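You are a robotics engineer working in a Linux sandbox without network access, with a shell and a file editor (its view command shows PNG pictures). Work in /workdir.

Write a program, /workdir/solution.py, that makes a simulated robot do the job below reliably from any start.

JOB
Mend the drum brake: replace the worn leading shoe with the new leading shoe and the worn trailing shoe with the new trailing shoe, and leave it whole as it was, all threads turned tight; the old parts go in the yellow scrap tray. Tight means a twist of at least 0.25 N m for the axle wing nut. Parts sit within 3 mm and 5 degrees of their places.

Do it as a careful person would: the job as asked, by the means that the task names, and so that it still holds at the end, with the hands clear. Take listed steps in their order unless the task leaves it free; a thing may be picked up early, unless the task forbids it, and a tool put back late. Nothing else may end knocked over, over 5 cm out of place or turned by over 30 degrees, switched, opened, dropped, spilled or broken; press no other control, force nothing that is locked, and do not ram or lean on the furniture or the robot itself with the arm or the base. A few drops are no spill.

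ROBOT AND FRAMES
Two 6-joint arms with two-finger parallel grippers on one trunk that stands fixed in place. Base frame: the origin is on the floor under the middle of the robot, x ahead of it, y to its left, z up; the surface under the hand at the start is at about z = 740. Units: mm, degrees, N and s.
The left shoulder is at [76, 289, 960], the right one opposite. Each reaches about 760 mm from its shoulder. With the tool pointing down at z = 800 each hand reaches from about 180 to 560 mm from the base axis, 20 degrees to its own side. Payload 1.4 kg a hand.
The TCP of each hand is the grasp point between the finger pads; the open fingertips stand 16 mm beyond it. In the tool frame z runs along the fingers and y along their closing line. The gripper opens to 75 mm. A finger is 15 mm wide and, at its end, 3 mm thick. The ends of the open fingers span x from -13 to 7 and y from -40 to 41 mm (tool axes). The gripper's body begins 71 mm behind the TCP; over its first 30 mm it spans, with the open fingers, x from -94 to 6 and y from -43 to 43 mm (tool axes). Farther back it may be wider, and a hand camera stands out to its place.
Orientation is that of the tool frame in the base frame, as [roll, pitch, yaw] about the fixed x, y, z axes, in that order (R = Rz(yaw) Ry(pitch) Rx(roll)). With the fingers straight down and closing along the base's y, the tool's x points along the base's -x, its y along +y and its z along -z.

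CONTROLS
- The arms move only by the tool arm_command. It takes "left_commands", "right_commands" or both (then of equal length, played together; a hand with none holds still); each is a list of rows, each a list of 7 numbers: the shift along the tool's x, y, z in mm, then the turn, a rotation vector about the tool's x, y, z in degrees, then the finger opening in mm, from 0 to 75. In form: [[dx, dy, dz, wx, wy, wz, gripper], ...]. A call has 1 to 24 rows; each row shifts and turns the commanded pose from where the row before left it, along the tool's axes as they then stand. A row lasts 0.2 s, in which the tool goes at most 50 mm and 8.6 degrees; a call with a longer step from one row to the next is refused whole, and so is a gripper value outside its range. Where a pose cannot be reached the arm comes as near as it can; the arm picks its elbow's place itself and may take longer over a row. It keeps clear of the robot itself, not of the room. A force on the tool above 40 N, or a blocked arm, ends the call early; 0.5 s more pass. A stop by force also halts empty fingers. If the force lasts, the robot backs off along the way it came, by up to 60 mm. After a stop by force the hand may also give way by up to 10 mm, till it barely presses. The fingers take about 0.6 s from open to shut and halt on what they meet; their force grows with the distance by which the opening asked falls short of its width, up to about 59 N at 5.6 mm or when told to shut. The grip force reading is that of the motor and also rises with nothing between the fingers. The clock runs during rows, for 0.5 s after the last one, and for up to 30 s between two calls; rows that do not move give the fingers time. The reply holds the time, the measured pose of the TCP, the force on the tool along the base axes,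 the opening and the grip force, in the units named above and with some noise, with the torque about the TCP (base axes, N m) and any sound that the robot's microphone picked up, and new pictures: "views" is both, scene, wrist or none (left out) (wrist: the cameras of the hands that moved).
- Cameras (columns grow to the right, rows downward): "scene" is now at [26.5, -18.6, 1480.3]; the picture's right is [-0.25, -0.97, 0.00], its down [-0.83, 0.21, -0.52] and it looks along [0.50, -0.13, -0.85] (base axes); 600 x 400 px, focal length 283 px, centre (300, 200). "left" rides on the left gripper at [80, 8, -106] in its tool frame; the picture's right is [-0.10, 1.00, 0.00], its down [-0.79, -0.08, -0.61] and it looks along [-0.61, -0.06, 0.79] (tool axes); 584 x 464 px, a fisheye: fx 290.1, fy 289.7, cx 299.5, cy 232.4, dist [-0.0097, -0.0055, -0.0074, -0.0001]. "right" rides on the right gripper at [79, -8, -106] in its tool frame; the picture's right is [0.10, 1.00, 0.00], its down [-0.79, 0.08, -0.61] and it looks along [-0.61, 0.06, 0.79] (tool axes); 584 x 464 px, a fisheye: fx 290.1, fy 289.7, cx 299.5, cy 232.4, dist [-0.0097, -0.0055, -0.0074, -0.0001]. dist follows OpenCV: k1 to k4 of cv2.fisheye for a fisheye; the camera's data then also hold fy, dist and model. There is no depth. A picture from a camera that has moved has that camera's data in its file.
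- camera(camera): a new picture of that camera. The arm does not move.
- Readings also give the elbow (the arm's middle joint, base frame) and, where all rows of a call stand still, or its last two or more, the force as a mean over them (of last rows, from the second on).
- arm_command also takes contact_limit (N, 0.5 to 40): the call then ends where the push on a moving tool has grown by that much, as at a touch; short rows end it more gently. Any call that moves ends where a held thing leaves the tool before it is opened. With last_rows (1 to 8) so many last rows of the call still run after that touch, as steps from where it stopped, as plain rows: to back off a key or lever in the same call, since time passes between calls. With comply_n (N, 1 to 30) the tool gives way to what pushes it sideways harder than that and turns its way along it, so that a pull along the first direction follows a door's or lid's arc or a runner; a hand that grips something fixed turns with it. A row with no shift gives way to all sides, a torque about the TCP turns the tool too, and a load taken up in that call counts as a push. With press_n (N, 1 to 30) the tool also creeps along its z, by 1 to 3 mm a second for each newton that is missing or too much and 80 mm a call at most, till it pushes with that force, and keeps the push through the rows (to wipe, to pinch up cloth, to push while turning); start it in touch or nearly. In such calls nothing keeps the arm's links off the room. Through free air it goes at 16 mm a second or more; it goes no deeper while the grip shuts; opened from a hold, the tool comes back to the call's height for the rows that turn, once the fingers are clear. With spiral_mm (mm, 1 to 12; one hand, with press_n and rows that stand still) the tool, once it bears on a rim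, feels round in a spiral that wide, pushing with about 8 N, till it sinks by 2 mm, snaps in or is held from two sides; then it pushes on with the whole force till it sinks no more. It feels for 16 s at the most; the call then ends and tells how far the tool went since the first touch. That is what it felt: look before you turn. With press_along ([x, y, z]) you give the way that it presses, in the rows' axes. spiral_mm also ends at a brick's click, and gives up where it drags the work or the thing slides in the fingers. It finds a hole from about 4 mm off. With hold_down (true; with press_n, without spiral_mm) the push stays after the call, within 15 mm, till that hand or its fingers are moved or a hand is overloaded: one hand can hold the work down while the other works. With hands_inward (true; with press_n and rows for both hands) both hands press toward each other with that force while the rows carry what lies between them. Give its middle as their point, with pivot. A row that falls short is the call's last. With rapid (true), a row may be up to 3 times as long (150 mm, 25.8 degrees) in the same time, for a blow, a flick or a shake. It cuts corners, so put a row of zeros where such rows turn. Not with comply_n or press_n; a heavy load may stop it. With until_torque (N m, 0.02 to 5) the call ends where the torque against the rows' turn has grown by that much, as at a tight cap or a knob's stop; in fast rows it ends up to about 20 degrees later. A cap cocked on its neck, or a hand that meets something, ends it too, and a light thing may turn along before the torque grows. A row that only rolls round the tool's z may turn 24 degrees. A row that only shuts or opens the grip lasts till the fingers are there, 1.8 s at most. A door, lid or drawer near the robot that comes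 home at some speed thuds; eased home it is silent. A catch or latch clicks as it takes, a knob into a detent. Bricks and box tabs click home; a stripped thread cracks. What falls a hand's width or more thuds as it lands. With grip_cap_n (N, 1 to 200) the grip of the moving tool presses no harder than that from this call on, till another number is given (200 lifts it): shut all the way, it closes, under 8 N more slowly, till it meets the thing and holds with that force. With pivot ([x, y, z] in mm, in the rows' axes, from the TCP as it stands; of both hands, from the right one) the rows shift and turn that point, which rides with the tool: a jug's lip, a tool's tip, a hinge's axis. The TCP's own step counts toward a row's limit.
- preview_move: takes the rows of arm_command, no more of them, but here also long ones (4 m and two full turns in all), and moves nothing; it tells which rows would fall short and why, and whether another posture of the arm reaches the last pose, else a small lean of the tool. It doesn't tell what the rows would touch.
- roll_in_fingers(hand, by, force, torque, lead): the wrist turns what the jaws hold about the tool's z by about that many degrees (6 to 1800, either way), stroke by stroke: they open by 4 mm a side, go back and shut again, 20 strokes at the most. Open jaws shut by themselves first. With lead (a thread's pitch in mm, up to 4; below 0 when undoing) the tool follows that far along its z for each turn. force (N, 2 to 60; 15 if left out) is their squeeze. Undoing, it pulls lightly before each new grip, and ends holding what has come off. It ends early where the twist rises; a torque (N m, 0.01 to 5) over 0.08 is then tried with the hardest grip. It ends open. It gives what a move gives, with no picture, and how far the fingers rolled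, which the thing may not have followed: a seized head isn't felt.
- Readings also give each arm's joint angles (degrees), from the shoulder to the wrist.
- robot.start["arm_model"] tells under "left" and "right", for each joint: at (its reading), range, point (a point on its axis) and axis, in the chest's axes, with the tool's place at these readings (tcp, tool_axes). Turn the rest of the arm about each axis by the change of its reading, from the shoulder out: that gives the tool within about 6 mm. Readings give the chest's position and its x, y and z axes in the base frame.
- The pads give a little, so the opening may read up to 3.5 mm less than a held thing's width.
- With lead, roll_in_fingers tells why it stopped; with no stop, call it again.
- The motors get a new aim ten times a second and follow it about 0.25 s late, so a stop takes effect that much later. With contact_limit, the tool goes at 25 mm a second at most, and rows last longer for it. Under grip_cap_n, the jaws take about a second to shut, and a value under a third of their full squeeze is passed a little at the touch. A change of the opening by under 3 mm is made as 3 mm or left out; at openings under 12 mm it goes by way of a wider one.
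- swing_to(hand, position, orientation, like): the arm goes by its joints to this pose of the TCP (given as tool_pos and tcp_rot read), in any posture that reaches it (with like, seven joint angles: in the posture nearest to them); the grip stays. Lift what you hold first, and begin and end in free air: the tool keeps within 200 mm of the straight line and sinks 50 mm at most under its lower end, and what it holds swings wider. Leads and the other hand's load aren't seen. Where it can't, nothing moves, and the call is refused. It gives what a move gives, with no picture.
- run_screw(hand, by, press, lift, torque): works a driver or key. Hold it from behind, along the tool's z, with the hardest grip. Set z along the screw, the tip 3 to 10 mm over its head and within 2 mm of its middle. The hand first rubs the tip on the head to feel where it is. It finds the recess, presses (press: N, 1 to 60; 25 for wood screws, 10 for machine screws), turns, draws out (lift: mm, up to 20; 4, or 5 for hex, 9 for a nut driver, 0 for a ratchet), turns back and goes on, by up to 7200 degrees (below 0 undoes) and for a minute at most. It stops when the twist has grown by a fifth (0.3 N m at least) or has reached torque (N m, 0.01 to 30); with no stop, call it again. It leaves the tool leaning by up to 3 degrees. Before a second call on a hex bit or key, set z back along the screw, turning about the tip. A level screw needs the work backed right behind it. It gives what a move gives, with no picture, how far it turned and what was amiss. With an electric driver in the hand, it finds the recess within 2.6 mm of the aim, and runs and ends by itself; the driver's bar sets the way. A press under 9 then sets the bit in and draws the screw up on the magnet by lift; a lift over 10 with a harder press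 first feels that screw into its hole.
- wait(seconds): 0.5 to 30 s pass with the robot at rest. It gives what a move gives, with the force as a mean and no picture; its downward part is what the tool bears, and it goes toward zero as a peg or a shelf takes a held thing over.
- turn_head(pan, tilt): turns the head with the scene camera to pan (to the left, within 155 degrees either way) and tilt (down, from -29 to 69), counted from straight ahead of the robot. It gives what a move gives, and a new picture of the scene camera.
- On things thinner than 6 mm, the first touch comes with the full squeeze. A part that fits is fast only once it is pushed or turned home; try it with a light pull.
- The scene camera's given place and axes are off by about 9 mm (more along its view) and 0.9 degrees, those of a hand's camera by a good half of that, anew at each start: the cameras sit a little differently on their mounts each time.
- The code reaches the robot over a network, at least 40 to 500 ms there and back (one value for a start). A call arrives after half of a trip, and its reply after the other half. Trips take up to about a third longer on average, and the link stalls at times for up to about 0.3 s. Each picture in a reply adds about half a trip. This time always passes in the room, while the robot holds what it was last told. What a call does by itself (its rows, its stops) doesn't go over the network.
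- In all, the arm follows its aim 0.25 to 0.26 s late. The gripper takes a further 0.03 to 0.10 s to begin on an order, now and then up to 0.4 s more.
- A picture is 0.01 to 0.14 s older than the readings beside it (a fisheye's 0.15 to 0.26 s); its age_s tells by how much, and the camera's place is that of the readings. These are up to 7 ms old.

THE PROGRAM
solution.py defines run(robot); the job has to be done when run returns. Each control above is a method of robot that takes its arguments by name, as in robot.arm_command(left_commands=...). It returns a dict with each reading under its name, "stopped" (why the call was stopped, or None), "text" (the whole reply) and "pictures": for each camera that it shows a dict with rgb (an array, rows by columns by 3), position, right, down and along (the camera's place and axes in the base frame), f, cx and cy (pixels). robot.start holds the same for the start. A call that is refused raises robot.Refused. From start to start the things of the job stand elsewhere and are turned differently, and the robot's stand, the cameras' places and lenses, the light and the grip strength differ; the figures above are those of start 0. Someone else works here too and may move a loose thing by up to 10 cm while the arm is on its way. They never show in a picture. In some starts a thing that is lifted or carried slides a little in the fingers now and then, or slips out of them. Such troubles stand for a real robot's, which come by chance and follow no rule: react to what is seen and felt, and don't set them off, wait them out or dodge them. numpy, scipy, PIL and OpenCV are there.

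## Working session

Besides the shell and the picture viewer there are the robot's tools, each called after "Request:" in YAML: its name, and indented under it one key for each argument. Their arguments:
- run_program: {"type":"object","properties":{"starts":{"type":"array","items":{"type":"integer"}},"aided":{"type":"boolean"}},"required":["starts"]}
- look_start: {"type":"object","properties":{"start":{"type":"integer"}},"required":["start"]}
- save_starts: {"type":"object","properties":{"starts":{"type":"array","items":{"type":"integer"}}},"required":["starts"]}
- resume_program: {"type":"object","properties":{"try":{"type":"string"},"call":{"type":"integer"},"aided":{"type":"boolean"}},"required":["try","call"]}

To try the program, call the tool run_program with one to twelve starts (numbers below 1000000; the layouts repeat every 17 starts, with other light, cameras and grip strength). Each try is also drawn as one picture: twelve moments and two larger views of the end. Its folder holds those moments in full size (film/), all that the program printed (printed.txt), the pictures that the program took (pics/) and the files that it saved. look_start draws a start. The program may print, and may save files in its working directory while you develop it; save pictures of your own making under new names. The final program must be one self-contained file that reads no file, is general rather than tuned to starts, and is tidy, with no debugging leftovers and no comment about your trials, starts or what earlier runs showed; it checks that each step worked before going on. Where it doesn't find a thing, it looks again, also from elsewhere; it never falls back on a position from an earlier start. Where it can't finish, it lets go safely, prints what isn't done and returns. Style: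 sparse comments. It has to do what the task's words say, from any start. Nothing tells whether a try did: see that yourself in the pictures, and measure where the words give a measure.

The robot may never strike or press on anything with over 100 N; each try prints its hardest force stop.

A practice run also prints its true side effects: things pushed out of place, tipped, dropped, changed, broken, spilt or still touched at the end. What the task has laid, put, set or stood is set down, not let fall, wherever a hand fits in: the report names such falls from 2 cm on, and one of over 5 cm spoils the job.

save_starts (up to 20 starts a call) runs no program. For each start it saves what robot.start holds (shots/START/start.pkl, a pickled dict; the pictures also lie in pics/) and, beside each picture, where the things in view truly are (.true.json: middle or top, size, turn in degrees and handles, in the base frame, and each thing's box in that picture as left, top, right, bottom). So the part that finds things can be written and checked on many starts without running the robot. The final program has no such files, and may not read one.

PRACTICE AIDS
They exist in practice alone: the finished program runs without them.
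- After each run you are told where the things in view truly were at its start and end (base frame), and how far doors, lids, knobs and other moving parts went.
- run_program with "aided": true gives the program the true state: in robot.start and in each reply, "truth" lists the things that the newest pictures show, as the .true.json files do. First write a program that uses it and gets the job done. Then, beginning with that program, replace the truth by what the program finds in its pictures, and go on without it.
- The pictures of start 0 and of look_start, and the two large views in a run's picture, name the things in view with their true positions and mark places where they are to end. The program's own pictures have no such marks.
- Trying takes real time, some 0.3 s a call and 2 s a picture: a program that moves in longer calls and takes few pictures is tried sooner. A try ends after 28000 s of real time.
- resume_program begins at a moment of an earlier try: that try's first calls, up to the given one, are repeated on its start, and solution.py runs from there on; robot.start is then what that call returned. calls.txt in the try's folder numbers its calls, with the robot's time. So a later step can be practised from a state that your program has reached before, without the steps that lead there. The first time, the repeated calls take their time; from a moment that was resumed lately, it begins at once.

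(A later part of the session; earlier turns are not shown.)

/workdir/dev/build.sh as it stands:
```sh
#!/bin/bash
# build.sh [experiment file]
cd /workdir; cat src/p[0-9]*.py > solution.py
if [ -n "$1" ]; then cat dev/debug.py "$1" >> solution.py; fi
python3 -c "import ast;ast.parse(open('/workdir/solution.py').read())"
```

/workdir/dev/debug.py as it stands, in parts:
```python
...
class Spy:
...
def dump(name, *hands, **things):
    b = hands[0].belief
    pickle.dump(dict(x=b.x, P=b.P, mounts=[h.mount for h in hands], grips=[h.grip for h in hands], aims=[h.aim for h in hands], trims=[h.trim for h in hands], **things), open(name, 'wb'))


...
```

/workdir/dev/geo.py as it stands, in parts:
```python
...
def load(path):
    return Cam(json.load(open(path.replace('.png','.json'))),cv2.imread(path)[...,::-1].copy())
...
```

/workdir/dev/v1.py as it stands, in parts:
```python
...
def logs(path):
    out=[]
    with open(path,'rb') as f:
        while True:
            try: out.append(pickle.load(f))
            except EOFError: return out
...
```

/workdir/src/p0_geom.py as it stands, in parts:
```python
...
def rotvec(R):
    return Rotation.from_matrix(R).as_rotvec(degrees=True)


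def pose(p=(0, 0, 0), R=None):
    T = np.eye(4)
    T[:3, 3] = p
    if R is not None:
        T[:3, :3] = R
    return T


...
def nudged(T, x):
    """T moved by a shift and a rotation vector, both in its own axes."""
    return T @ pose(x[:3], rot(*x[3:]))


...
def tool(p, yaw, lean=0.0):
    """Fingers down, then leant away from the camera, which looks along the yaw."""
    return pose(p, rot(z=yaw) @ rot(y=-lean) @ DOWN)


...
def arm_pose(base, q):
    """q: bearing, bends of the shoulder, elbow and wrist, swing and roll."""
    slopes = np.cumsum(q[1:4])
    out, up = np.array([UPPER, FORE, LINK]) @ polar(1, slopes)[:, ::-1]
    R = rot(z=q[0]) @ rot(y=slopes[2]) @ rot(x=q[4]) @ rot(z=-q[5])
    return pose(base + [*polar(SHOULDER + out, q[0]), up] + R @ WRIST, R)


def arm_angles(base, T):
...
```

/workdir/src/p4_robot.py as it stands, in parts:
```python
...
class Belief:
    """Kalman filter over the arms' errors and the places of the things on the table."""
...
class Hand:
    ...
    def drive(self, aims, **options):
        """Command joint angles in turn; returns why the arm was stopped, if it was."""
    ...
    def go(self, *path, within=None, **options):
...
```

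```bash
cd /workdir; cat > dev/id3.py <<'E'
exec(open('/workdir/dev/v1.py').read())
def rd(r,s): return pose(r[s+'_tool_pos'],Rotation.from_euler('xyz',r[s+'_tcp_rot'],degrees=True).as_matrix())
def series(run,s):
    sg=1 if s=='left' else -1
    st=pickle.load(open(run+'/start.pkl','rb')); LG=logs(run+'/log.pkl')
    base=np.array([60,300*sg,0])+st['chest position']; aim=rd(st,s); out=[]; t=0; q=arm_angles(base,aim)[0]
    for n,name,kw,r in LG:
        qs=[arm_angles(base,aim)[0]]
        for row in kw.get(s+'_commands',[]): aim=nudged(aim,np.array(row[:6])); qs.append(arm_angles(base,aim)[0])
        q1=arm_angles(base,rd(r,s))[0]
        out.append(dict(n=n,name=name,dt=r['t']-t,aims=np.array(qs),q0=q,q1=q1,ja=np.array(r[s+'_joint angles']),r=r)); q=q1; t=r['t']
    return out
if __name__=='__main__':
    S=series(sys.argv[1],'left')
    for x in S[2:34]:
        print(x['n'],x['name'][:4],len(x['aims'])-1,'dt %.2f'%x['dt'],'pulse',x['aims'][-2 if len(x['aims'])>1 else -1]-x['q0'],'end',x['aims'][-1]-x['q0'],'moved',x['q1']-x['q0'],x['ja'])
E
python3 dev/id3.py runs/014_start8; python3 -c "
import pickle
st=pickle.load(open('/workdir/shots/8/start.pkl','rb')); print(st['arm_model']['left'])"
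```

```text
3 arm_ 11 dt 2.80 pulse [-27.75  23.61 -10.69 -30.61 -15.44  45.69] end [-27.57  23.23 -10.45 -30.34 -15.17  45.5 ] moved [-27.44  22.83  -9.95 -30.38 -15.06  45.38] [ 22.2  32.5   0.   80.1  50.  105.2  40. ]
4 arm_ 3 dt 1.20 pulse [-0.39  1.02 -1.04  0.33 -0.46  0.38] end [-0.21  0.65 -0.8   0.06 -0.19  0.18] moved [-0.41  0.42 -0.58  0.19 -0.5   0.48] [ 22.5  32.9   0.   79.4  50.2 105.7  40.4]
5 arm_ 3 dt 1.20 pulse [ 0.54 -0.06  0.07 -0.5   0.81 -0.71] end [ 0.36  0.22 -0.17 -0.23  0.54 -0.52] moved [ 0.15 -0.04  0.12 -0.44  0.41 -0.42] [ 22.4  32.9   0.   79.6  49.9 105.3  40. ]
6 arm_ 3 dt 1.20 pulse [ 0.47  0.66 -0.55  0.65 -0.16  0.14] end [ 0.29  0.28 -0.31  0.38  0.11 -0.06] moved [-0.1   0.6  -0.77  0.82 -0.12  0.17] [ 22.5  33.4   0.   78.9  50.5 105.5  40.2]
7 wait 0 dt 2.60 pulse [ 0.38 -0.32  0.46 -0.44  0.23 -0.23] end [ 0.38 -0.32  0.46 -0.44  0.23 -0.23] moved [ 0.15 -0.06  0.1  -0.05  0.02 -0.05] [ 22.4  33.4   0.   78.9  50.5 105.5  40.1]
8 arm_ 3 dt 1.20 pulse [-0.03 -0.38 -0.56 -0.22  0.46  0.1 ] end [ 0.15 -0.   -0.32  0.05  0.19 -0.1 ] moved [ 0.16  0.   -0.58 -0.    0.21 -0.21] [ 22.2  33.4   0.   78.4  50.5 105.3  40. ]
9 arm_ 3 dt 1.20 pulse [-0.3  -0.53  0.84 -0.24 -0.38  0.45] end [-0.12 -0.15  0.59  0.03 -0.11  0.25] moved [-0.09 -0.08  0.87 -0.33  0.09  0.39] [ 22.3  33.4   0.   79.1  50.3 105.2  40.4]
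10 arm_ 3 dt 1.20 pulse [-0.25 -0.55 -0.72  0.8  -0.62 -0.44] end [-0.07 -0.17 -0.48  0.53 -0.35 -0.24] moved [-0.24  0.02 -0.3   0.24 -0.42 -0.25] [ 22.5  33.3   0.   78.9  50.4 105.6  40.1]
11 arm_ 3 dt 1.20 pulse [ 0.44 -0.69 -0.45  0.6   0.45  0.26] end [ 0.26 -0.31 -0.2   0.33  0.18  0.07] moved [ 0.2  -0.21 -0.33  0.53  0.02  0.18] [ 22.3  33.1   0.   78.6  51.  105.5  40.3]
12 wait 0 dt 2.60 pulse [ 0.06 -0.1   0.12 -0.2   0.16 -0.11] end [ 0.06 -0.1   0.12 -0.2   0.16 -0.11] moved [-0.01  0.   -0.05  0.05 -0.    0.01] [ 22.4  33.1   0.   78.6  51.  105.6  40.3]
13 arm_ 3 dt 1.20 pulse [-0.11  0.66  2.11 -2.6   0.43 -0.32] end [ 0.07  0.28  1.87 -2.33  0.16 -0.12] moved [-0.04  0.21  1.68 -2.11  0.11 -0.12] [ 22.4  33.4   0.   80.1  49.  105.5  40.2]
14 arm_ 3 dt 1.10 pulse [ 0.3   0.57  0.65 -0.78  0.36  0.2 ] end [ 0.12  0.19  0.41 -0.51  0.09  0.  ] moved [ 0.04  0.39  0.13 -0.26  0.02 -0.06] [ 22.3  33.7   0.   80.3  48.7 105.4  40.1]
15 arm_ 3 dt 1.30 pulse [-0.12 -0.69  0.66 -0.66  0.36  0.31] end [ 0.06 -0.31  0.42 -0.39  0.09  0.11] moved [-0.06 -0.04  0.15 -0.22 -0.04  0.12] [ 22.4  33.7   0.   80.5  48.5 105.5  40.3]
16 arm_ 3 dt 1.20 pulse [ 0.31 -0.74  0.56 -0.45  0.44 -0.23] end [ 0.13 -0.37  0.32 -0.18  0.17 -0.03] moved [-0.   -0.25  0.56 -0.64  0.07  0.01] [ 22.4  33.5   0.   80.9  47.9 105.4  40.2]
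17 wait 0 dt 2.50 pulse [ 0.13 -0.12 -0.24  0.46  0.1  -0.04] end [ 0.13 -0.12 -0.24  0.46  0.1  -0.04] moved [ 0.01  0.01 -0.06  0.17  0.02 -0.07] [ 22.4  33.5   0.   80.9  48.1 105.4  40.2]
18 arm_ 9 dt 2.50 pulse [-10.68  10.61 -21.77   5.75  14.33 -37.06] end [-10.5   10.23 -21.53   5.48  14.06 -36.86] moved [-10.43   9.91 -21.16   5.25  14.1  -36.77] [32.8 43.4  0.  59.8 53.3 91.2  3.4]
19 arm_ 3 dt 1.20 pulse [-0.37  1.02 -0.98  0.73 -0.39 -0.34] end [-0.19  0.64 -0.74  0.46 -0.12 -0.14] moved [-0.22  0.87 -1.32  0.77 -0.31 -0.16] [33.  44.2  0.  58.5 54.1 91.7  3.3]
20 arm_ 3 dt 1.20 pulse [ 0.23 -0.82  1.25 -0.8   0.56  0.25] end [ 0.05 -0.44  1.01 -0.53  0.29  0.06] moved [ 0.02 -0.35  1.19 -0.65  0.12 -0.01] [33.  43.9  0.  59.6 53.4 91.5  3.3]
21 arm_ 3 dt 1.10 pulse [ 0.22  0.08 -0.72  0.56  0.47  0.31] end [ 0.04 -0.09 -0.48  0.29  0.2   0.11] moved [ 0.05  0.   -0.03  0.02  0.14  0.14] [33.  43.9  0.  59.6 53.4 91.3  3.3]
22 wait 0 dt 2.60 pulse [-0.01 -0.09 -0.45  0.27  0.06 -0.02] end [-0.01 -0.09 -0.45  0.27  0.06 -0.02] moved [ 0.01  0.03 -0.07  0.04  0.   -0.01] [33.  43.9  0.  59.6 53.4 91.3  3.3]
23 arm_ 3 dt 1.40 pulse [-0.31  0.35 -1.04  0.83 -0.26  0.29] end [-0.13 -0.03 -0.8   0.56  0.01  0.09] moved [-0.05  0.09 -1.45  1.06  0.   -0.06] [33.  44.   0.  58.1 54.5 91.4  3.4]
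24 arm_ 3 dt 1.20 pulse [-0.33 -0.51  1.28 -1.07 -0.34  0.41] end [-0.15 -0.13  1.03 -0.8  -0.07  0.21] moved [-0.13 -0.32  1.28 -1.04 -0.22  0.02] [33.1 43.7  0.  59.3 53.5 91.6  3.3]
25 arm_ 3 dt 1.20 pulse [ 0.17  0.74 -0.87  0.84  0.46  0.44] end [-0.01  0.36 -0.63  0.57  0.19  0.24] moved [-0.09  0.18 -0.77  0.79  0.01  0.  ] [33.2 43.9  0.  58.7 54.1 91.5  3.3]
26 arm_ 3 dt 1.20 pulse [ 0.33  0.62  0.47 -0.63  0.48  0.49] end [ 0.15  0.25  0.22 -0.36  0.21  0.29] moved [ 0.2   0.18  0.28 -0.37  0.13  0.19] [33.1 44.1  0.  58.8 54.  91.4  3.6]
27 wait 0 dt 2.60 pulse [-0.04  0.06 -0.05  0.    0.09  0.1 ] end [-0.04  0.06 -0.05  0.    0.09  0.1 ] moved [-0.    0.1  -0.15  0.15  0.    0.01] [33.  44.1  0.  58.8 54.  91.4  3.6]
28 arm_ 3 dt 1.20 pulse [-0.22 -0.41  2.6  -2.68 -0.19 -0.1 ] end [-0.04 -0.03  2.36 -2.41  0.08  0.09] moved [ 0.06 -0.15  2.32 -2.39  0.21 -0.06] [33.  44.1  0.  60.9 51.8 91.2  3.5]
29 arm_ 3 dt 1.20 pulse [-0.37 -0.27 -0.24  0.3  -0.57 -0.07] end [-0.19  0.1   0.01  0.03 -0.3   0.13] moved [-0.2  -0.13  0.47 -0.42 -0.31  0.  ] [33.2 43.9  0.  61.5 51.3 91.5  3.5]
30 arm_ 3 dt 1.20 pulse [ 0.23  0.67 -1.01  1.03  0.3  -0.1 ] end [ 0.05  0.29 -0.77  0.76  0.03  0.1 ] moved [-0.01  0.17 -0.59  0.52  0.    0.01] [33.2 44.1  0.  60.9 51.8 91.5  3.5]
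31 arm_ 3 dt 1.20 pulse [ 0.28 -0.29  0.1   0.1   0.31 -0.14] end [ 0.1   0.09 -0.14  0.24  0.04  0.05] moved [ 0.05  0.08 -0.08  0.2   0.09  0.05] [33.1 44.1  0.  60.8 51.9 91.4  3.5]
32 wait 0 dt 2.60 pulse [ 0.05  0.01 -0.06  0.03 -0.05  0.  ] end [ 0.05  0.01 -0.06  0.03 -0.05  0.  ] moved [-0.01 -0.05 -0.02  0.07  0.04 -0.08] [33.2 44.1  0.  60.9 51.9 91.4  3.5]
33 arm_ 9 dt 2.50 pulse [ 11.11 -11.49  18.75  -1.33 -14.32  37.02] end [ 10.89 -11.03  18.45  -1.66 -13.99  36.78] moved [ 11.04 -11.01  18.26  -1.56 -13.94  36.71] [ 22.1  33.    0.   79.2  50.4 105.3  40.2]
34 arm_ 3 dt 1.20 pulse [-0.44 -0.54  0.65 -0.55 -0.41 -0.19] end [-0.22 -0.08  0.35 -0.22 -0.08  0.05] moved [-0.19 -0.05  0.37 -0.4  -0.06 -0.03] [ 22.3  33.    0.   79.5  50.  105.3  40.1]
{'at': [14.62, 10.63, 0.01, 94.78, 74.79, 89.54, 14.65], 'range': [[-148.0, 173.0], [-88.0, 118.0], [0.0, 0.0], [2.0, 175.0], [-88.0, 88.0], [2.0, 178.0], [-118.0, 118.0]], 'point': [[60.0, 300.0, -40.9], [79.3, 294.9, 0.0], [79.3, 294.9, 0.0], [126.5, 282.6, 259.5], [370.4, 219.0, 252.2], [408.4, 209.1, 178.1], [370.0, 218.9, 142.9]], 'axis': [[0.0, 0.0, -1.0], [0.2523, 0.9676, 0.0], [0.0, 0.0, 0.0], [0.2523, 0.9676, 0.0], [0.2523, 0.9676, 0.0], [0.9676, -0.2523, -0.0035], [0.0054, 0.0068, 1.0]], 'slides': [False, False, False, False, False, False, False], 'tcp': [325.3, 217.9, 12.2], 'tool_axes': [[-1.0, -0.0005, 0.0054], [-0.0006, 1.0, -0.0068], [-0.0054, -0.0068, -1.0]]}
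```

```bash
cd /workdir; cat > /tmp/t.py <<'E'
__name__='x'
exec(open('/workdir/dev/id3.py').read())
for run in ('runs/012_start8','runs/014_start8'):
    S=series(run,'left'); base=np.array([60,300,960.])
    print(run)
    for x in S[2:40]:
        A=arm_pose(base,x['aims'][-1]); Q=arm_pose(base,x['q1']); Q0=arm_pose(base,x['q0']); A0=arm_pose(base,x['aims'][0])
        print(x['n'],x['name'][:4],len(x['aims'])-1,'cmd',A[:3,3]-A0[:3,3],'err',Q[:3,3]-A[:3,3],rotvec(Q[:3,:3]@A[:3,:3].T),'moved',Q[:3,3]-Q0[:3,3],x['r'].get('left_mean force'))
E
python3 /tmp/t.py
```

```text
runs/012_start8
3 arm_ 9 cmd [130.64 -90.74 -78.85] err [-4.44  1.54 -0.75] [-0.32  0.71 -0.  ] moved [125.9 -88.1 -76.9] [-2.2, 0.67, -0.95]
4 arm_ 4 cmd [ 1.32 -0.01  1.76] err [-1.46  1.65  0.49] [-0.19 -0.08 -0.16] moved [4.3 0.1 3. ] [-1.9, 0.96, -0.78]
5 arm_ 4 cmd [ 4.79  0.02 -2.35] err [-2.05  0.53  1.24] [-0.11 -0.03 -0.12] moved [ 4.2 -1.1 -1.6] [-1.91, 0.74, -0.36]
6 arm_ 4 cmd [ 0.   -1.39 -3.38] err [-0.45  0.82  2.92] [-0.22 -0.21 -0.2 ] moved [ 1.6 -1.1 -1.7] [-0.35, 0.59, 0.06]
7 arm_ 4 cmd [ 5.17  0.02 -0.02] err [-1.62  0.2   0.84] [-0.17  0.06 -0.12] moved [ 4.  -0.6 -2.1] [-2.61, 0.33, -0.61]
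8 arm_ 4 cmd [0. 0. 0.] err [-1.52  0.2   0.94] [-0.17  0.06 -0.12] moved [ 0.1 -0.   0.1] [-1.05, 0.24, -0.35]
9 arm_ 4 cmd [ 7.04 -8.58  7.3 ] err [-0.27  1.58  1.34] [-0.19  0.02 -0.14] moved [ 8.3 -7.2  7.7] [-2.18, 0.93, -0.68]
10 arm_ 4 cmd [ 0.01 -3.74  1.87] err [-1.18  1.22  0.07] [-0.28  0.09  0.17] moved [-0.9 -4.1  0.6] [-0.01, 0.03, -0.23]
11 arm_ 4 cmd [ 0.    0.01 -2.76] err [-0.58  1.61 -1.27] [-0.22  0.77 -0.05] moved [ 0.6  0.4 -4.1] [2.14, -0.58, 0.43]
12 arm_ 11 cmd [-70.81 -17.39  -4.21] err [ 0.93 -0.1  -0.76] [ 0.2  -0.03  0.44] moved [-69.3 -19.1  -3.7] [1.6, -0.03, 0.26]
13 arm_ 4 cmd [1.43 2.62 0.76] err [-0.2  -1.42 -1.62] [ 0.29 -0.07  0.28] moved [ 0.3  1.3 -0.1] [-0.36, -0.24, -0.11]
14 arm_ 4 cmd [-0.   -0.65  0.87] err [-0.5  -0.57 -1.19] [-0.18  0.58  0.32] moved [-0.3  0.2  1.3] [2.11, -0.28, 0.27]
15 arm_ 4 cmd [-0.04 -5.51  1.14] err [-0.75 -0.06 -0.92] [-0.08  0.05 -0.08] moved [-0.3 -5.   1.4] [-1.38, 0.9, -0.62]
16 arm_ 4 cmd [ 2.    4.58 -4.57] err [ 0.35 -1.34  2.24] [-0.05 -0.3   0.11] moved [ 3.1  3.3 -1.4] [-0.84, -0.46, 0.28]
17 arm_ 4 cmd [ 0.02 -0.    4.26] err [-0.17 -1.54 -2.01] [ 0.13  0.55 -0.04] moved [-0.5 -0.2 -0. ] [0.84, -0.16, -0.4]
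18 arm_ 4 cmd [-1.14  0.    1.45] err [ 0.67 -1.24 -0.86] [0.03 0.16 0.  ] moved [-0.3  0.3  2.6] [1.13, -0.55, -0.04]
19 arm_ 4 cmd [-3.47 -0.   -1.78] err [-0.06  0.36  0.72] [-0.17 -0.04 -0.12] moved [-4.2  1.6 -0.2] [-1.27, 0.37, -0.46]
20 arm_ 4 cmd [  1.32 -17.1   -0.07] err [-0.38  0.76  0.19] [-0.04 -0.06 -0.04] moved [  1.  -16.7  -0.6] [-1.39, 0.67, -0.53]
21 arm_ 8 cmd [ 83.18 -90.09   9.29] err [-0.85  1.35  1.8 ] [ 0.25 -0.12  0.28] moved [ 82.7 -89.5  10.9] [-2.37, 1.19, -0.54]
22 arm_ 4 cmd [-0.1  -0.02 -5.01] err [-0.65 -0.53  3.51] [ 0.04 -0.33  0.14] moved [ 0.1 -1.9 -3.3] [-1.13, 0.44, 0.08]
23 arm_ 4 cmd [0.01 0.   0.88] err [-0.16 -0.83  2.53] [ 0.1  -0.16  0.04] moved [ 0.5 -0.3 -0.1] [1.34, -0.95, 0.68]
24 arm_ 4 cmd [ 2.88 -8.14  0.01] err [-0.04  1.31  0.32] [ 0.03 -0.1  -0.1 ] moved [ 3.  -6.  -2.2] [-2.59, 1.58, -0.89]
25 arm_ 4 cmd [-8.53 -0.02 -5.37] err [-0.31  1.22 -4.61] [ 0.21  0.76 -0.36] moved [ -8.8  -0.1 -10.3] [2.69, -0.98, 0.43]
26 arm_ 4 cmd [-0.71 -0.01 -0.41] err [-0.5   1.03 -2.9 ] [0.05 0.64 0.13] moved [-0.9 -0.2  1.3] [0.32, 0.08, -0.29]
27 arm_ 4 cmd [-0.95 -0.41 -2.  ] err [-0.15  1.24 -1.99] [0.06 0.51 0.07] moved [-0.6 -0.2 -1.1] [2.02, -0.43, 0.31]
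28 arm_ 4 cmd [ -3.25 -16.15   3.35] err [0.3  0.48 1.96] [-0.49 -0.21 -0.33] moved [ -2.8 -16.9   7.3] [-1.99, 1.23, -0.31]
29 arm_ 4 cmd [ 0.05 -4.86  5.4 ] err [-0.15  1.45 -0.24] [ 0.03 -0.06 -0.26] moved [-0.4 -3.9  3.2] [0.08, -0.02, -0.03]
30 arm_ 6 cmd [-78.17 -35.43  -6.79] err [-0.88 -1.62 -3.25] [ 0.01  0.44 -0.2 ] moved [-78.9 -38.5  -9.8] [2.74, -1.76, 0.28]
31 arm_ 4 cmd [0.23 1.34 0.  ] err [-1.41 -1.06 -3.55] [ 0.21  0.47 -0.03] moved [-0.3  1.9 -0.3] [1.28, -1.15, -0.13]
32 arm_ 4 cmd [ 0.02 -0.01 -2.74] err [-0.83 -1.35 -1.3 ] [-0.    0.26 -0.03] moved [ 0.6 -0.3 -0.5] [0.47, -0.76, 0.76]
33 arm_ 4 cmd [-0.  0.  0.] err [-0.23 -0.55 -1.3 ] [-0.24  0.15 -0.05] moved [ 0.6  0.8 -0. ] [-1.24, 1.27, -0.68]
34 arm_ 4 cmd [-5.39  0.   -1.82] err [-0.03 -0.25 -3.58] [ 0.07  0.33 -0.08] moved [-5.2  0.3 -4.1] [0.51, -0.24, -0.4]
35 arm_ 4 cmd [-0.02 14.28 -0.02] err [-0.32 -3.13 -2.67] [-0.06  0.41 -0.07] moved [-0.3 11.4  0.9] [1.39, -1.36, 0.21]
36 arm_ 4 cmd [-0.02 -0.    2.59] err [-0.8  -0.43 -2.46] [-0.19  0.48 -0.16] moved [-0.5  2.7  2.8] [1.47, -1.29, 0.11]
37 arm_ 4 cmd [ 0.04 -0.09 -5.  ] err [-0.84 -0.64 -0.16] [-0.26  0.41 -0.26] moved [ 0.  -0.3 -2.7] [0.73, -0.53, 0.85]
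38 arm_ 4 cmd [ 0.   -0.56 -0.  ] err [-0.14  0.82 -0.05] [-0.23 -0.08 -0.05] moved [0.7 0.9 0.1] [-1.49, 1.8, -0.25]
39 arm_ 5 cmd [26.21 23.17 13.71] err [-2.25 -1.25  0.64] [-0.21 -0.22 -0.67] moved [24.1 21.1 14.4] [-2.4, 1.38, -1.11]
40 arm_ 4 cmd [  0.11 -10.49  -4.  ] err [-2.06  1.54  0.94] [-0.14  0.09 -0.11] moved [ 0.3 -7.7 -3.7] [-2.38, 1.48, -0.85]
runs/014_start8
3 arm_ 11 cmd [ 155.83 -186.44  -97.12] err [-1.53  1.44  0.52] [-0.04  0.11 -0.01] moved [ 154.1 -184.7  -94.8] None
4 arm_ 3 cmd [ 0.91 -0.87 -0.31] err [-1.44 -0.29  0.63] [ 0.21 -0.04  0.17] moved [ 1.  -2.6 -0.2] None
5 arm_ 3 cmd [ 0.32  0.7  -0.19] err [-0.66 -1.19  0.72] [ 0.01 -0.23 -0.08] moved [ 1.1 -0.2 -0.1] None
6 arm_ 3 cmd [-0.35  0.82 -0.13] err [-0.71 -2.41 -0.35] [ 0.24  0.16 -0.1 ] moved [-0.4 -0.4 -1.2] None
7 wait 0 cmd [0. 0. 0.] err [-0.51 -1.21 -0.35] [ 0.24  0.16 -0.  ] moved [ 0.2  1.2 -0. ] [-0.84, 0.38, -0.3]
8 arm_ 3 cmd [ 0.89 -1.07  1.16] err [ 1.4  -0.44  1.39] [-0.09 -0.28 -0.1 ] moved [ 2.8 -0.3  2.9] None
9 arm_ 3 cmd [-1.37 -0.13 -0.45] err [-0.03 -0.51 -1.76] [-0.23  0.05  0.09] moved [-2.8 -0.2 -3.6] None
10 arm_ 3 cmd [ 0.31 -0.01  1.71] err [-0.24 -1.11 -2.17] [ 0.1   0.05 -0.16] moved [ 0.1 -0.6  1.3] None
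11 arm_ 3 cmd [0.25 0.35 0.93] err [-0.29  0.04 -0.2 ] [0.16 0.09 0.09] moved [0.2 1.5 2.9] None
12 wait 0 cmd [0. 0. 0.] err [-0.29 -0.06  0.  ] [0.16 0.09 0.09] moved [ 0.  -0.1  0.2] [-0.67, 0.27, -0.41]
13 arm_ 3 cmd [  0.04  -0.02 -10.  ] err [-0.13 -0.74  1.41] [ 0.03 -0.07 -0.09] moved [ 0.2 -0.7 -8.6] None
14 arm_ 3 cmd [ 0.01 -0.07 -1.77] err [-0.04 -0.38 -0.22] [ 0.15  0.14 -0.11] moved [ 0.1  0.3 -3.4] None
15 arm_ 3 cmd [-0.05 -0.25  0.27] err [ 0.11 -0.63 -0.79] [ 0.17  0.11 -0.07] moved [ 0.1 -0.5 -0.3] None
16 arm_ 3 cmd [-0.11  0.05  0.45] err [ 0.32 -0.98 -1.73] [ 0.03 -0.14 -0.07] moved [ 0.1 -0.3 -0.5] None
17 wait 0 cmd [0. 0. 0.] err [-0.08 -0.78 -1.63] [ 0.08 -0.01 -0.13] moved [-0.4  0.2  0.1] [-0.75, 0.27, -0.43]
18 arm_ 9 cmd [   2.04 -118.9    21.22] err [-0.02  0.62  0.95] [-0.15 -0.11  0.14] moved [   2.1 -117.5   23.8] None
19 arm_ 3 cmd [-0.14 -0.73 -0.98] err [ 0.93 -0.25  0.83] [ 0.13 -0.13  0.03] moved [ 0.8 -1.6 -1.1] None
20 arm_ 3 cmd [-0.62  0.23 -0.32] err [-0.15  0.41 -1.65] [ 0.24  0.03 -0.03] moved [-1.7  0.9 -2.8] None
21 arm_ 3 cmd [ 0.4  -0.31  1.36] err [-0.55  0.62 -2.92] [0.19 0.2  0.05] moved [ 0.  -0.1  0.1] None
22 wait 0 cmd [0. 0. 0.] err [-0.45  0.62 -2.82] [0.19 0.2  0.05] moved [ 0.1 -0.   0.1] [-0.35, 0.36, -0.49]
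23 arm_ 3 cmd [-0.33 -0.96  1.2 ] err [0.88 0.48 1.99] [ 0.04 -0.06 -0.05] moved [ 1.  -1.1  6. ] None
24 arm_ 3 cmd [-0.46 -0.16 -1.64] err [0.54 0.55 0.53] [ 0.07 -0.27 -0.09] moved [-0.8 -0.1 -3.1] None
25 arm_ 3 cmd [ 0.03 -0.11  0.22] err [-0.19  0.05  2.1 ] [ 0.16 -0.23 -0.23] moved [-0.7 -0.6  1.8] None
26 arm_ 3 cmd [ 0.44  0.25 -0.86] err [0.27 0.7  0.26] [ 0.09 -0.08 -0.01] moved [ 0.9  0.9 -2.7] None
27 wait 0 cmd [0. 0. 0.] err [0.17 0.7  0.06] [ 0.14  0.01 -0.01] moved [-0.1 -0.  -0.2] [0.13, -0.1, 0.15]
28 arm_ 3 cmd [ -0.03   0.02 -10.  ] err [0.5  0.48 1.16] [-0.11 -0.07 -0.09] moved [ 0.3 -0.2 -8.9] None
29 arm_ 3 cmd [-0.21 -0.17  0.22] err [ 0.11 -0.05 -0.06] [-0.07 -0.22 -0.13] moved [-0.6 -0.7 -1. ] None
30 arm_ 3 cmd [0.14 0.25 0.82] err [ 0.07 -0.5   0.32] [-0.05 -0.18 -0.13] moved [ 0.1 -0.2  1.2] None
31 arm_ 3 cmd [0.09 0.37 0.1 ] err [-0.42 -0.48 -0.18] [-0.03  0.04 -0.07] moved [-0.4  0.4 -0.4] None
32 wait 0 cmd [0. 0. 0.] err [-0.62 -0.48  0.32] [-0.03  0.04 -0.17] moved [-0.2  0.   0.5] [-0.09, 0.2, 0.15]
33 arm_ 9 cmd [ -2.22 120.85  -3.24] err [0.8  0.78 0.76] [-0.06 -0.05  0.06] moved [ -0.8 122.1  -2.8] None
34 arm_ 3 cmd [-0.31 -0.37 -0.21] err [ 0.61 -0.05 -0.23] [-0.04 -0.1  -0.06] moved [-0.5 -1.2 -1.2] None
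35 arm_ 3 cmd [-0.11  0.1   0.27] err [-0.38  0.65 -0.3 ] [ 0.22  0.01 -0.14] moved [-1.1  0.8  0.2] None
36 arm_ 3 cmd [ 0.33 -0.22  0.19] err [ 0.99 -0.54 -0.3 ] [-0.06  0.02 -0.14] moved [ 1.7 -1.4  0.2] None
37 wait 0 cmd [0. 0. 0.] err [ 0.89 -0.54 -0.4 ] [-0.06  0.02 -0.14] moved [-0.1  0.  -0.1] [0.95, -0.37, -0.05]
38 arm_ 3 cmd [ 0.89 -1.07  1.16] err [-1.    0.44 -0.56] [ 0.17  0.21 -0.12] moved [-1.  -0.1  1. ] None
39 arm_ 3 cmd [ 0.45 -0.05  0.22] err [ 0.75 -1.02  0.62] [-0.09 -0.22 -0.13] moved [ 2.2 -1.5  1.4] None
40 arm_ 3 cmd [-0.43  0.55 -0.34] err [-0.01 -0.87  2.86] [ 0.02 -0.04 -0.32] moved [-1.2  0.7  1.9] None
```

```bash
cd /workdir; cat > dev/x9.py <<'E'


def run(robot):
    robot = Spy(robot)
    B = Belief()
    L, R = Hand(robot, 'left', B), Hand(robot, 'right', B)
    pickle.dump({k: v for k, v in robot.start.items() if k != 'pictures'}, open('start.pkl', 'wb'))
    np.set_printoptions(precision=2)
    R.go(tool([330, -330, 1000], 0))
    L.go(tool([480, 100, 920], -20, 22))
    def rep(tag):
        print(tag, 'lag', L.angles - L.aim, 'p', L.reading[:3, 3], 'F', L.force)
    for i in range(6):
        L.drive([L.aim + 0.002 * (-1) ** i] * 3); rep('tiny')
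    for n in (10, 1):
        for j in (0, 1, 2, 3):
            for s in (1, -1, 1, -1):
                a = L.aim
                L.drive([a + s * 1.5 * np.eye(6)[j] * (k + 1) / n for k in range(n)]); rep('n %d j %d s %+d' % (n, j, s))
    for j in (0, 1):
        for i in range(8):
            L.drive([L.aim + 0.1 * np.eye(6)[j]]); rep('small %d' % j)
E
dev/build.sh dev/x9.py
```

```text
(no output)
```

Request:
run_program:
  starts: [8]
  aided: true

```text
start 8: the program ran to its end; ended at 80 s after 56 calls; force stops 0; side effects: none; picture: runs/015_start8/film.png
truly, at the start (base frame, mm): brake back plate middle [485.0, 77.0, 798.0], turned -90.0 degrees; new leading shoe middle [381.0, 373.0, 755.0], turned -4.0 degrees; new trailing shoe middle [475.0, 328.0, 758.0], turned 90.0 degrees; brake drum middle [485.0, 77.0, 807.0], turned -90.0 degrees; axle wing nut middle [485.0, 77.0, 849.0], turned -90.0 degrees; tray top [435.0, -164.0, 744.0], turned -107.0 degrees; yellow scrap tray middle [435.0, -164.0, 757.0], turned -107.0 degrees; brake parts board middle [545.0, 342.0, 749.0], turned -90.0 degrees
truly, at the end (base frame, mm): brake back plate middle [485.0, 77.0, 798.0], turned -90.0 degrees; new leading shoe middle [381.0, 373.0, 755.0], turned -4.0 degrees; new trailing shoe middle [475.0, 328.0, 758.0], turned 90.0 degrees; brake drum middle [485.0, 77.0, 807.0], turned -90.0 degrees; axle wing nut middle [485.0, 77.0, 849.0], turned -90.0 degrees; tray top [435.0, -164.0, 744.0], turned -107.0 degrees; brake parts board middle [545.0, 342.0, 749.0], turned -90.0 degrees; yellow scrap tray middle [435.0, -164.0, 757.0], turned -107.0 degrees; drum brake leaflet middle [825.0, 62.0, 873.0], turned -92.0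 degrees
 -1 lag [-0.05  0.44  0.41 -0.13 -0.11 -0.02] p [478.5 100.7 914.6] F [ 2.  -1.5 -0.3]
n 1 j 1 s +1 lag [-0.07 -0.72  0.39 -0.37 -0.01  0.  ] p [479.   99.9 912.2] F [-4.   2.3 -0.9]
n 1 j 1 s -1 lag [-0.11  0.41  0.09 -0.1  -0.07  0.02] p [479.4  99.5 916.4] F [ 4.7 -1.3  2. ]
n 1 j 2 s +1 lag [-0.07  0.28 -0.   -0.18  0.06  0.03] p [473.9 102.1 910.2] F [-3.3  2.3 -2.1]
n 1 j 2 s -1 lag [-0.03  0.32  0.22  0.05  0.05  0.05] p [478.5 100.3 916.3] F [-3.7  2.2 -0.7]
n 1 j 2 s +1 lag [-0.12  0.17 -0.12 -0.24 -0.09  0.07] p [474.7 101.7 911.7] F [ 3.4 -1.6  0.7]
n 1 j 2 s -1 lag [-0.09  0.18  0.14 -0.01 -0.07  0.01] p [479.1  99.8 917.9] F [ 5.6 -1.9  0.9]
n 1 j 3 s +1 lag [-0.03  0.23 -0.32  0.2  -0.02 -0.01] p [474.7 102.4 918.5] F [-3.9  1.8  0.2]
n 1 j 3 s -1 lag [-0.17  0.25 -0.32  0.28 -0.11  0.08] p [479.6  98.9 919.5] F [-2.6  1.7 -0.6]
n 1 j 3 s +1 lag [-0.15  0.28 -0.02 -0.14 -0.07  0.11] p [474.3 101.5 916.9] F [-2.3  1.  -1. ]
n 1 j 3 s -1 lag [-0.02  0.23  0.06  0.19  0.14  0.04] p [478.6 100.  917.7] F [-0.5 -0.2 -0.8]
small 0 lag [-0.21  0.16  0.17  0.08 -0.1   0.12] p [478.6  99.9 917.8] F [-2.   1.2 -0.5]
small 0 lag [-0.17  0.19  0.17  0.05 -0.09  0.08] p [479.2 100.9 917.6] F [-0.2 -0.1 -0.5]
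small 0 lag [-0.25  0.2   0.13  0.08 -0.08  0.06] p [479.3 101.  917.7] F [-0.2 -0.1  0.2]
small 0 lag [-0.23  0.26  0.02  0.13 -0.04 -0.05] p [479.9 101.7 917.8] F [ 0.1  0.6 -0.2]
small 0 lag [-0.24  0.28 -0.06  0.18 -0.   -0.13] p [480.3 102.3 918. ] F [-1.4  0.2 -0.5]
small 0 lag [-0.26  0.3  -0.03  0.13  0.02  0.07] p [480.6 102.7 917.7] F [-5.2  2.6 -1.4]
small 0 lag [-0.22  0.28 -0.04  0.16  0.03  0.03] p [481.  103.7 917.9] F [-0.3 -0.5  0.4]
small 0 lag [-0.3   0.28 -0.07  0.19  0.    0.11] p [481.1 103.9 918. ] F [ 0.2 -0.5 -0.6]
small 1 lag [-0.3   0.18 -0.07  0.19  0.    0.11] p [481.1 103.9 918. ] F [0.  1.3 0.8]
small 1 lag [-0.29 -0.03  0.13  0.   -0.01  0.09] p [481.1 104.  918. ] F [ 0.2 -0.4  0. ]
small 1 lag [-0.44 -0.01 -0.27  0.29 -0.16  0.23] p [481.2 103.  918.9] F [ 3.9 -0.9  0.8]
small 1 lag [-0.33 -0.12 -0.16  0.18 -0.02  0.13] p [481.4 103.5 918.5] F [-0.3 -0.6  0.5]
small 1 lag [-0.33 -0.16 -0.23  0.19 -0.02  0.13] p [481.6 103.4 918.4] F [ 0.3 -1.2 -0.4]
small 1 lag [-0.27 -0.43  0.26 -0.22 -0.11  0.07] p [481.6 104.3 917.5] F [ 0.8  0.  -0.9]
small 1 lag [-0.35 -0.09 -0.16  0.46 -0.13  0.08] p [480.2 104.3 915.7] F [-5.6  2.5 -1.7]
small 1 lag [-0.2  -0.3  -0.04  0.35 -0.13  0.03] p [480.7 105.4 916. ] F [-1.1 -0.3  0.3]
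```

```bash
cd /workdir; head -32 runs/015*/printed.txt
```

```text
tiny lag [ 0.11  0.    0.14  0.04  0.12 -0.01] p [479.5 100.9 919.2] F [0.24 0.07 0.65]
tiny lag [ 0.12  0.    0.14  0.05  0.12 -0.01] p [479.5 100.9 919.2] F [ 0.08 -0.11  0.19]
tiny lag [0.08 0.01 0.12 0.06 0.01 0.02] p [479.5 100.9 919.2] F [ 0.76 -0.14  0.13]
tiny lag [0.08 0.01 0.12 0.06 0.01 0.03] p [479.5 100.9 919.2] F [0.38 0.18 0.33]
tiny lag [0.08 0.01 0.12 0.06 0.01 0.02] p [479.5 100.9 919.2] F [0.09 0.04 0.26]
tiny lag [0.06 0.03 0.07 0.1  0.   0.05] p [479.5 100.7 919.3] F [-0.14  0.03  0.08]
n 10 j 0 s +1 lag [-0.37 -0.    0.19  0.04 -0.28  0.26] p [483.2 109.3 919. ] F [ 2.5 -1.2  0.3]
n 10 j 0 s -1 lag [ 0.01  0.1  -0.22  0.25 -0.22  0.09] p [480.2 100.6 920.2] F [-0.1  0.9 -0.1]
n 10 j 0 s +1 lag [-0.27  0.09 -0.05  0.07 -0.12  0.07] p [484.2 109.4 919.5] F [-0.1 -0.5  1. ]
n 10 j 0 s -1 lag [-0.03  0.03 -0.45  0.33 -0.02  0.03] p [480.5  99.5 921.9] F [ 0.3  0.8 -1.2]
n 10 j 1 s +1 lag [-0.13 -0.35  0.21 -0.24 -0.14  0.16] p [478.9  99.7 910.2] F [-0.5 -0.8  0.3]
n 10 j 1 s -1 lag [-0.07  0.21  0.14 -0.25 -0.05  0.16] p [480.   99.4 917.8] F [ 5.6 -2.6  1.5]
n 10 j 1 s +1 lag [ 0.2  -0.55  0.11 -0.06  0.09  0.04] p [479.7 101.6 912.1] F [ 3.1 -2.5  0.2]
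n 10 j 1 s -1 lag [ 0.02  0.7  -0.17  0.27  0.04  0.11] p [479.2 100.3 915.2] F [ 0.2  0.6 -1.4]
n 10 j 2 s +1 lag [ 0.    0.29 -0.28 -0.01  0.04  0.05] p [474.7 102.4 911.4] F [ 2.4 -1.2  0.8]
n 10 j 2 s -1 lag [-0.03  0.29  0.11  0.01 -0.01  0.14] p [479.2 100.  917.2] F [-0.6  0.7  0.1]
n 10 j 2 s +1 lag [-0.01  0.23 -0.4   0.28 -0.05  0.07] p [474.2 102.8 912.3] F [1.  0.5 0.1]
n 10 j 2 s -1 lag [-0.04  0.32  0.09  0.1  -0.    0.14] p [478.9 100.1 917. ] F [-1.3  0.8  0.2]
n 10 j 3 s +1 lag [-0.01  0.15 -0.07  0.03 -0.02 -0.03] p [474.4 102.7 918. ] F [-0.5  0.7  0. ]
n 10 j 3 s -1 lag [-0.06  0.17 -0.57  0.72 -0.16 -0.02] p [479.5 100.2 921.1] F [-0.3  0.3 -0.6]
n 10 j 3 s +1 lag [ 0.12  0.15  0.07 -0.53  0.16 -0.07] p [476.2 102.5 917.7] F [ 0.4  0.  -0.2]
n 10 j 3 s -1 lag [-0.12  0.24 -0.03  0.29 -0.06  0.04] p [478.5  99.8 918. ] F [-1.5  0.8 -0.8]
n 1 j 0 s +1 lag [-0.25  0.25 -0.13  0.3  -0.18  0.06] p [483.7 110.  918.5] F [ 4.3 -2.5  0.7]
n 1 j 0 s -1 lag [ 0.03  0.09  0.04  0.3  -0.19  0.08] p [479.  101.3 918.9] F [ 0.4 -0.4  0.2]
n 1 j 0 s +1 lag [-0.33  0.17 -0.19  0.33 -0.12  0.13] p [483.5 109.1 919.4] F [-2.5  0.5 -1.3]
n 1 j 0 s -1 lag [ 0.12  0.03 -0.24  0.32 -0.06  0.17] p [480.2 101.  920.8] F [ 4.1 -2.2  1.4]
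n 1 j 1 s +1 lag [ 0.15 -0.68  0.63 -0.36  0.05 -0.1 ] p [478.6 101.9 910.6] F [ 3.8 -1.6  1.2]
n 1 j 1 s -1 lag [-0.05  0.44  0.41 -0.13 -0.11 -0.02] p [478.5 100.7 914.6] F [ 2.  -1.5 -0.3]
n 1 j 1 s +1 lag [-0.07 -0.72  0.39 -0.37 -0.01  0.  ] p [479.   99.9 912.2] F [-4.   2.3 -0.9]
n 1 j 1 s -1 lag [-0.11  0.41  0.09 -0.1  -0.07  0.02] p [479.4  99.5 916.4] F [ 4.7 -1.3  2. ]
n 1 j 2 s +1 lag [-0.07  0.28 -0.   -0.18  0.06  0.03] p [473.9 102.1 910.2] F [-3.3  2.3 -2.1]
n 1 j 2 s -1 lag [-0.03  0.32  0.22  0.05  0.05  0.05] p [478.5 100.3 916.3] F [-3.7  2.2 -0.7]
```

```bash
cd /workdir; cat > dev/x9.py <<'E'


def run(robot):
    robot = Spy(robot)
    B = Belief()
    L, R = Hand(robot, 'left', B), Hand(robot, 'right', B)
    pickle.dump({k: v for k, v in robot.start.items() if k != 'pictures'}, open('start.pkl', 'wb'))
    np.set_printoptions(precision=2)
    R.go(tool([330, -330, 1000], 0))
    L.go(tool([480, 100, 920], -20, 22))
    def rep(tag):
        print(tag, 'lag', L.angles - L.aim, 'p', L.reading[:3, 3], 'F', L.force)
    for d in (0.005, 0.01, 0.02, 0.04, 0.08):
        for s in (1, 1, -1, -1, 1, -1):
            a = L.aim
            L.drive([a + s * d * np.eye(6)[0] * (k + 1) for k in range(12)]); rep('d %.3f s %+d' % (d, s))
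    print('with still rows after')
    for s in (1, -1) * 4:
        L.drive([L.aim + s * 1.0 * np.eye(6)[0]] * 8); rep('still')
    print('contact limit')
    for s in (1, -1) * 4:
        L.drive([L.aim + s * 1.0 * np.eye(6)[0]], contact_limit=30); rep('cl')
E
dev/build.sh dev/x9.py
```

```text
(no output)
```

Request:
run_program:
  starts: [8]
  aided: true

```text
start 8: the program ran to its end; ended at 121 s after 48 calls; force stops 0; side effects: none; picture: runs/016_start8/film.png
truly, at the start (base frame, mm): brake back plate middle [485.0, 77.0, 798.0], turned -90.0 degrees; new leading shoe middle [381.0, 373.0, 755.0], turned -4.0 degrees; new trailing shoe middle [475.0, 328.0, 758.0], turned 90.0 degrees; brake drum middle [485.0, 77.0, 807.0], turned -90.0 degrees; axle wing nut middle [485.0, 77.0, 849.0], turned -90.0 degrees; tray top [435.0, -164.0, 744.0], turned -107.0 degrees; yellow scrap tray middle [435.0, -164.0, 757.0], turned -107.0 degrees; brake parts board middle [545.0, 342.0, 749.0], turned -90.0 degrees
truly, at the end (base frame, mm): brake back plate middle [485.0, 77.0, 798.0], turned -90.0 degrees; new leading shoe middle [381.0, 373.0, 755.0], turned -4.0 degrees; new trailing shoe middle [475.0, 328.0, 758.0], turned 90.0 degrees; brake drum middle [485.0, 77.0, 807.0], turned -90.0 degrees; axle wing nut middle [485.0, 77.0, 849.0], turned -90.0 degrees; tray top [435.0, -164.0, 744.0], turned -107.0 degrees; yellow scrap tray middle [435.0, -164.0, 757.0], turned -107.0 degrees; brake parts board middle [545.0, 342.0, 749.0], turned -90.0 degrees; drum brake leaflet middle [825.0, 62.0, 873.0], turned -92.0 degrees
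+1 lag [-0.34  0.08 -0.15  0.27 -0.05  0.17] p [481.7 104.8 919.9] F [-0.1  0.9 -0.3]
d 0.040 s -1 lag [ 0.01  0.04 -0.14  0.19 -0.03  0.11] p [481.5 103.7 920.2] F [-0.5  0.3  0.8]
d 0.040 s -1 lag [ 0.2  -0.04 -0.04  0.19  0.01  0.  ] p [480.2 101.7 920.4] F [-0.1 -0.5 -0.9]
d 0.040 s +1 lag [-0.08 -0.   -0.04  0.14  0.01  0.  ] p [481.  103.1 920.1] F [-0.4  0.7 -0.3]
d 0.040 s -1 lag [ 0.12 -0.06  0.05  0.12 -0.08 -0.01] p [479.9 101.4 920.1] F [ 3.7 -1.1  1. ]
d 0.080 s +1 lag [-0.31  0.1  -0.3   0.3  -0.05  0.14] p [482.3 104.8 920.5] F [-1.6 -1.   0.6]
d 0.080 s +1 lag [-0.39  0.14 -0.48  0.34 -0.03  0.07] p [485.8 111.  921.1] F [-1.   0.8 -0.3]
d 0.080 s -1 lag [ 0.01  0.06 -0.35  0.2  -0.08 -0.07] p [484.1 107.1 921.2] F [ 0.7 -0.4 -0.3]
d 0.080 s -1 lag [ 0.23  0.05 -0.14  0.2  -0.04 -0.12] p [480.7 102.  920.2] F [ 0.9 -0.2  0.5]
d 0.080 s +1 lag [-0.33  0.08 -0.17  0.19 -0.05  0.16] p [482.1 104.7 920.1] F [-0.5  1.1  0.3]
d 0.080 s -1 lag [ 0.22  0.   -0.09  0.09  0.01 -0.02] p [480.8 101.6 920.4] F [-0.5  0.  -0.2]
with still rows after
still lag [-0.32  0.09 -0.22  0.12 -0.01  0.02] p [482.7 104.8 920.3] F [-1.11  0.27 -0.45]
still lag [ 0.04 -0.02 -0.03  0.06 -0.06  0.15] p [480.1 100.4 920.3] F [1.   0.17 0.53]
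still lag [-0.27  0.07 -0.17  0.21 -0.02  0.07] p [482.4 105.4 920.2] F [-0.4  -0.13 -0.25]
still lag [ 0.23  0.07 -0.13  0.17 -0.05  0.16] p [480.7 101.8 920. ] F [ 0.04  0.4  -0.09]
still lag [-0.27  0.12 -0.19  0.18 -0.09  0.26] p [482.6 105.4 919.9] F [ 0.3  -0.29  0.12]
still lag [ 0.14  0.1  -0.18  0.18  0.01  0.25] p [480.4 100.8 920. ] F [-0.66  0.47  0.09]
still lag [-0.21  0.15 -0.25  0.2   0.03  0.2 ] p [482.8 105.5 920. ] F [ 0.24 -0.49 -0.03]
still lag [ 0.21  0.06 -0.13  0.17  0.04  0.18] p [480.5 101.4 920.1] F [ 0.02  0.18 -0.07]
contact limit
cl lag [-0.24  0.06 -0.    0.04  0.03 -0.05] p [482.4 105.6 919.5] F [-1.2 -0.6  0.3]
cl lag [ 0.1   0.07 -0.08  0.12 -0.03  0.1 ] p [480.2 100.8 919.8] F [-0.7 -0.9 -0.1]
cl lag [-0.36  0.02 -0.05  0.04 -0.02  0.05] p [482.3 104.7 920.1] F [ 1.8 -1.7  1. ]
cl lag [ 0.2   0.08 -0.14  0.17 -0.03  0.1 ] p [480.6 101.5 920. ] F [-0.5  0.7  0.1]
cl lag [-0.24  0.09 -0.36  0.16  0.01 -0.06] p [483.4 105.2 921. ] F [ 1.7 -1.6  0.7]
cl lag [ 0.23  0.02 -0.13  0.01 -0.04  0.06] p [481.3 101.5 920.5] F [0.9 0.  0. ]
cl lag [-0.23  0.1  -0.13  0.03 -0.01  0.03] p [483.  105.5 919.9] F [ 2.2 -1.9  0.9]
cl lag [ 0.08  0.1   0.09  0.02 -0.12  0.12] p [479.9 101.1 918.7] F [-1.6 -0.4 -0.6]
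```

```bash
cd /workdir; head -26 runs/016*/printed.txt
```

```text
d 0.005 s +1 lag [-0.03 -0.    0.06  0.24  0.    0.08] p [478.9 100.7 919.5] F [-0.48  0.36 -0.23]
d 0.005 s +1 lag [-0.1  -0.07  0.17  0.11 -0.01  0.08] p [479.  100.6 919.6] F [-0.65  0.28 -0.17]
d 0.005 s -1 lag [-0.04 -0.07  0.17  0.11 -0.01  0.08] p [479.  100.6 919.6] F [-0.29  0.25 -0.19]
d 0.005 s -1 lag [ 0.02 -0.05  0.11  0.14 -0.01  0.08] p [479.1 100.6 919.7] F [-0.44  0.39 -0.08]
d 0.005 s +1 lag [-0.05 -0.04  0.1   0.15 -0.01  0.09] p [479.1 100.5 919.7] F [-0.56  0.3  -0.1 ]
d 0.005 s -1 lag [ 0.01 -0.05  0.08  0.17 -0.01  0.09] p [479.1 100.5 919.8] F [-0.26  0.08 -0.1 ]
d 0.010 s +1 lag [-0.03 -0.04  0.05  0.19 -0.02  0.11] p [479.4 101.1 919.9] F [-1.2  1.1 -0.2]
d 0.010 s +1 lag [-0.1  -0.02 -0.06  0.28 -0.    0.06] p [479.7 101.4 920.2] F [-0.9  1.4  0. ]
d 0.010 s -1 lag [ 0.01 -0.01 -0.08  0.28 -0.01  0.07] p [479.7 101.3 920.2] F [-0.2 -0.2 -0.5]
d 0.010 s -1 lag [-0.07  0.02 -0.19  0.27 -0.02  0.07] p [479.5  99.6 920.6] F [0.4 0.2 0.7]
d 0.010 s +1 lag [-0.02  0.05 -0.27  0.33 -0.03  0.1 ] p [480.2 100.8 920.8] F [-0.2  0.3  0.1]
d 0.010 s -1 lag [ 0.03  0.05 -0.29  0.33 -0.02  0.07] p [480.  100.3 920.8] F [-0.7 -0.6  0.4]
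d 0.020 s +1 lag [-0.04 -0.04 -0.05  0.28  0.02  0.01] p [479.8 101.8 920.3] F [ 0.4 -1.   1.6]
d 0.020 s +1 lag [-0.05  0.03 -0.13  0.3  -0.03 -0.11] p [480.9 103.6 920.2] F [-0.7  0.   0.2]
d 0.020 s -1 lag [-0.    0.04 -0.15  0.31 -0.03 -0.12] p [480.3 102.2 920.2] F [0.5 0.1 0.4]
d 0.020 s -1 lag [ 0.12  0.09 -0.27  0.39 -0.07 -0.01] p [480.1 101.3 920.4] F [-0.1 -0.2 -0.7]
d 0.020 s +1 lag [-0.04  0.12 -0.3   0.38 -0.04 -0.09] p [480.5 101.8 920.3] F [ 0.5  0.4 -0.6]
d 0.020 s -1 lag [ 0.07  0.03 -0.16  0.24 -0.1   0.03] p [480.1 100.9 920.4] F [-0.8  0.9  1.1]
d 0.040 s +1 lag [-0.2   0.03 -0.02  0.2  -0.09  0.03] p [480.4 102.6 919.7] F [-0.4 -0.3  0. ]
d 0.040 s +1 lag [-0.34  0.08 -0.15  0.27 -0.05  0.17] p [481.7 104.8 919.9] F [-0.1  0.9 -0.3]
d 0.040 s -1 lag [ 0.01  0.04 -0.14  0.19 -0.03  0.11] p [481.5 103.7 920.2] F [-0.5  0.3  0.8]
d 0.040 s -1 lag [ 0.2  -0.04 -0.04  0.19  0.01  0.  ] p [480.2 101.7 920.4] F [-0.1 -0.5 -0.9]
d 0.040 s +1 lag [-0.08 -0.   -0.04  0.14  0.01  0.  ] p [481.  103.1 920.1] F [-0.4  0.7 -0.3]
d 0.040 s -1 lag [ 0.12 -0.06  0.05  0.12 -0.08 -0.01] p [479.9 101.4 920.1] F [ 3.7 -1.1  1. ]
d 0.080 s +1 lag [-0.31  0.1  -0.3   0.3  -0.05  0.14] p [482.3 104.8 920.5] F [-1.6 -1.   0.6]
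d 0.080 s +1 lag [-0.39  0.14 -0.48  0.34 -0.03  0.07] p [485.8 111.  921.1] F [-1.   0.8 -0.3]
```

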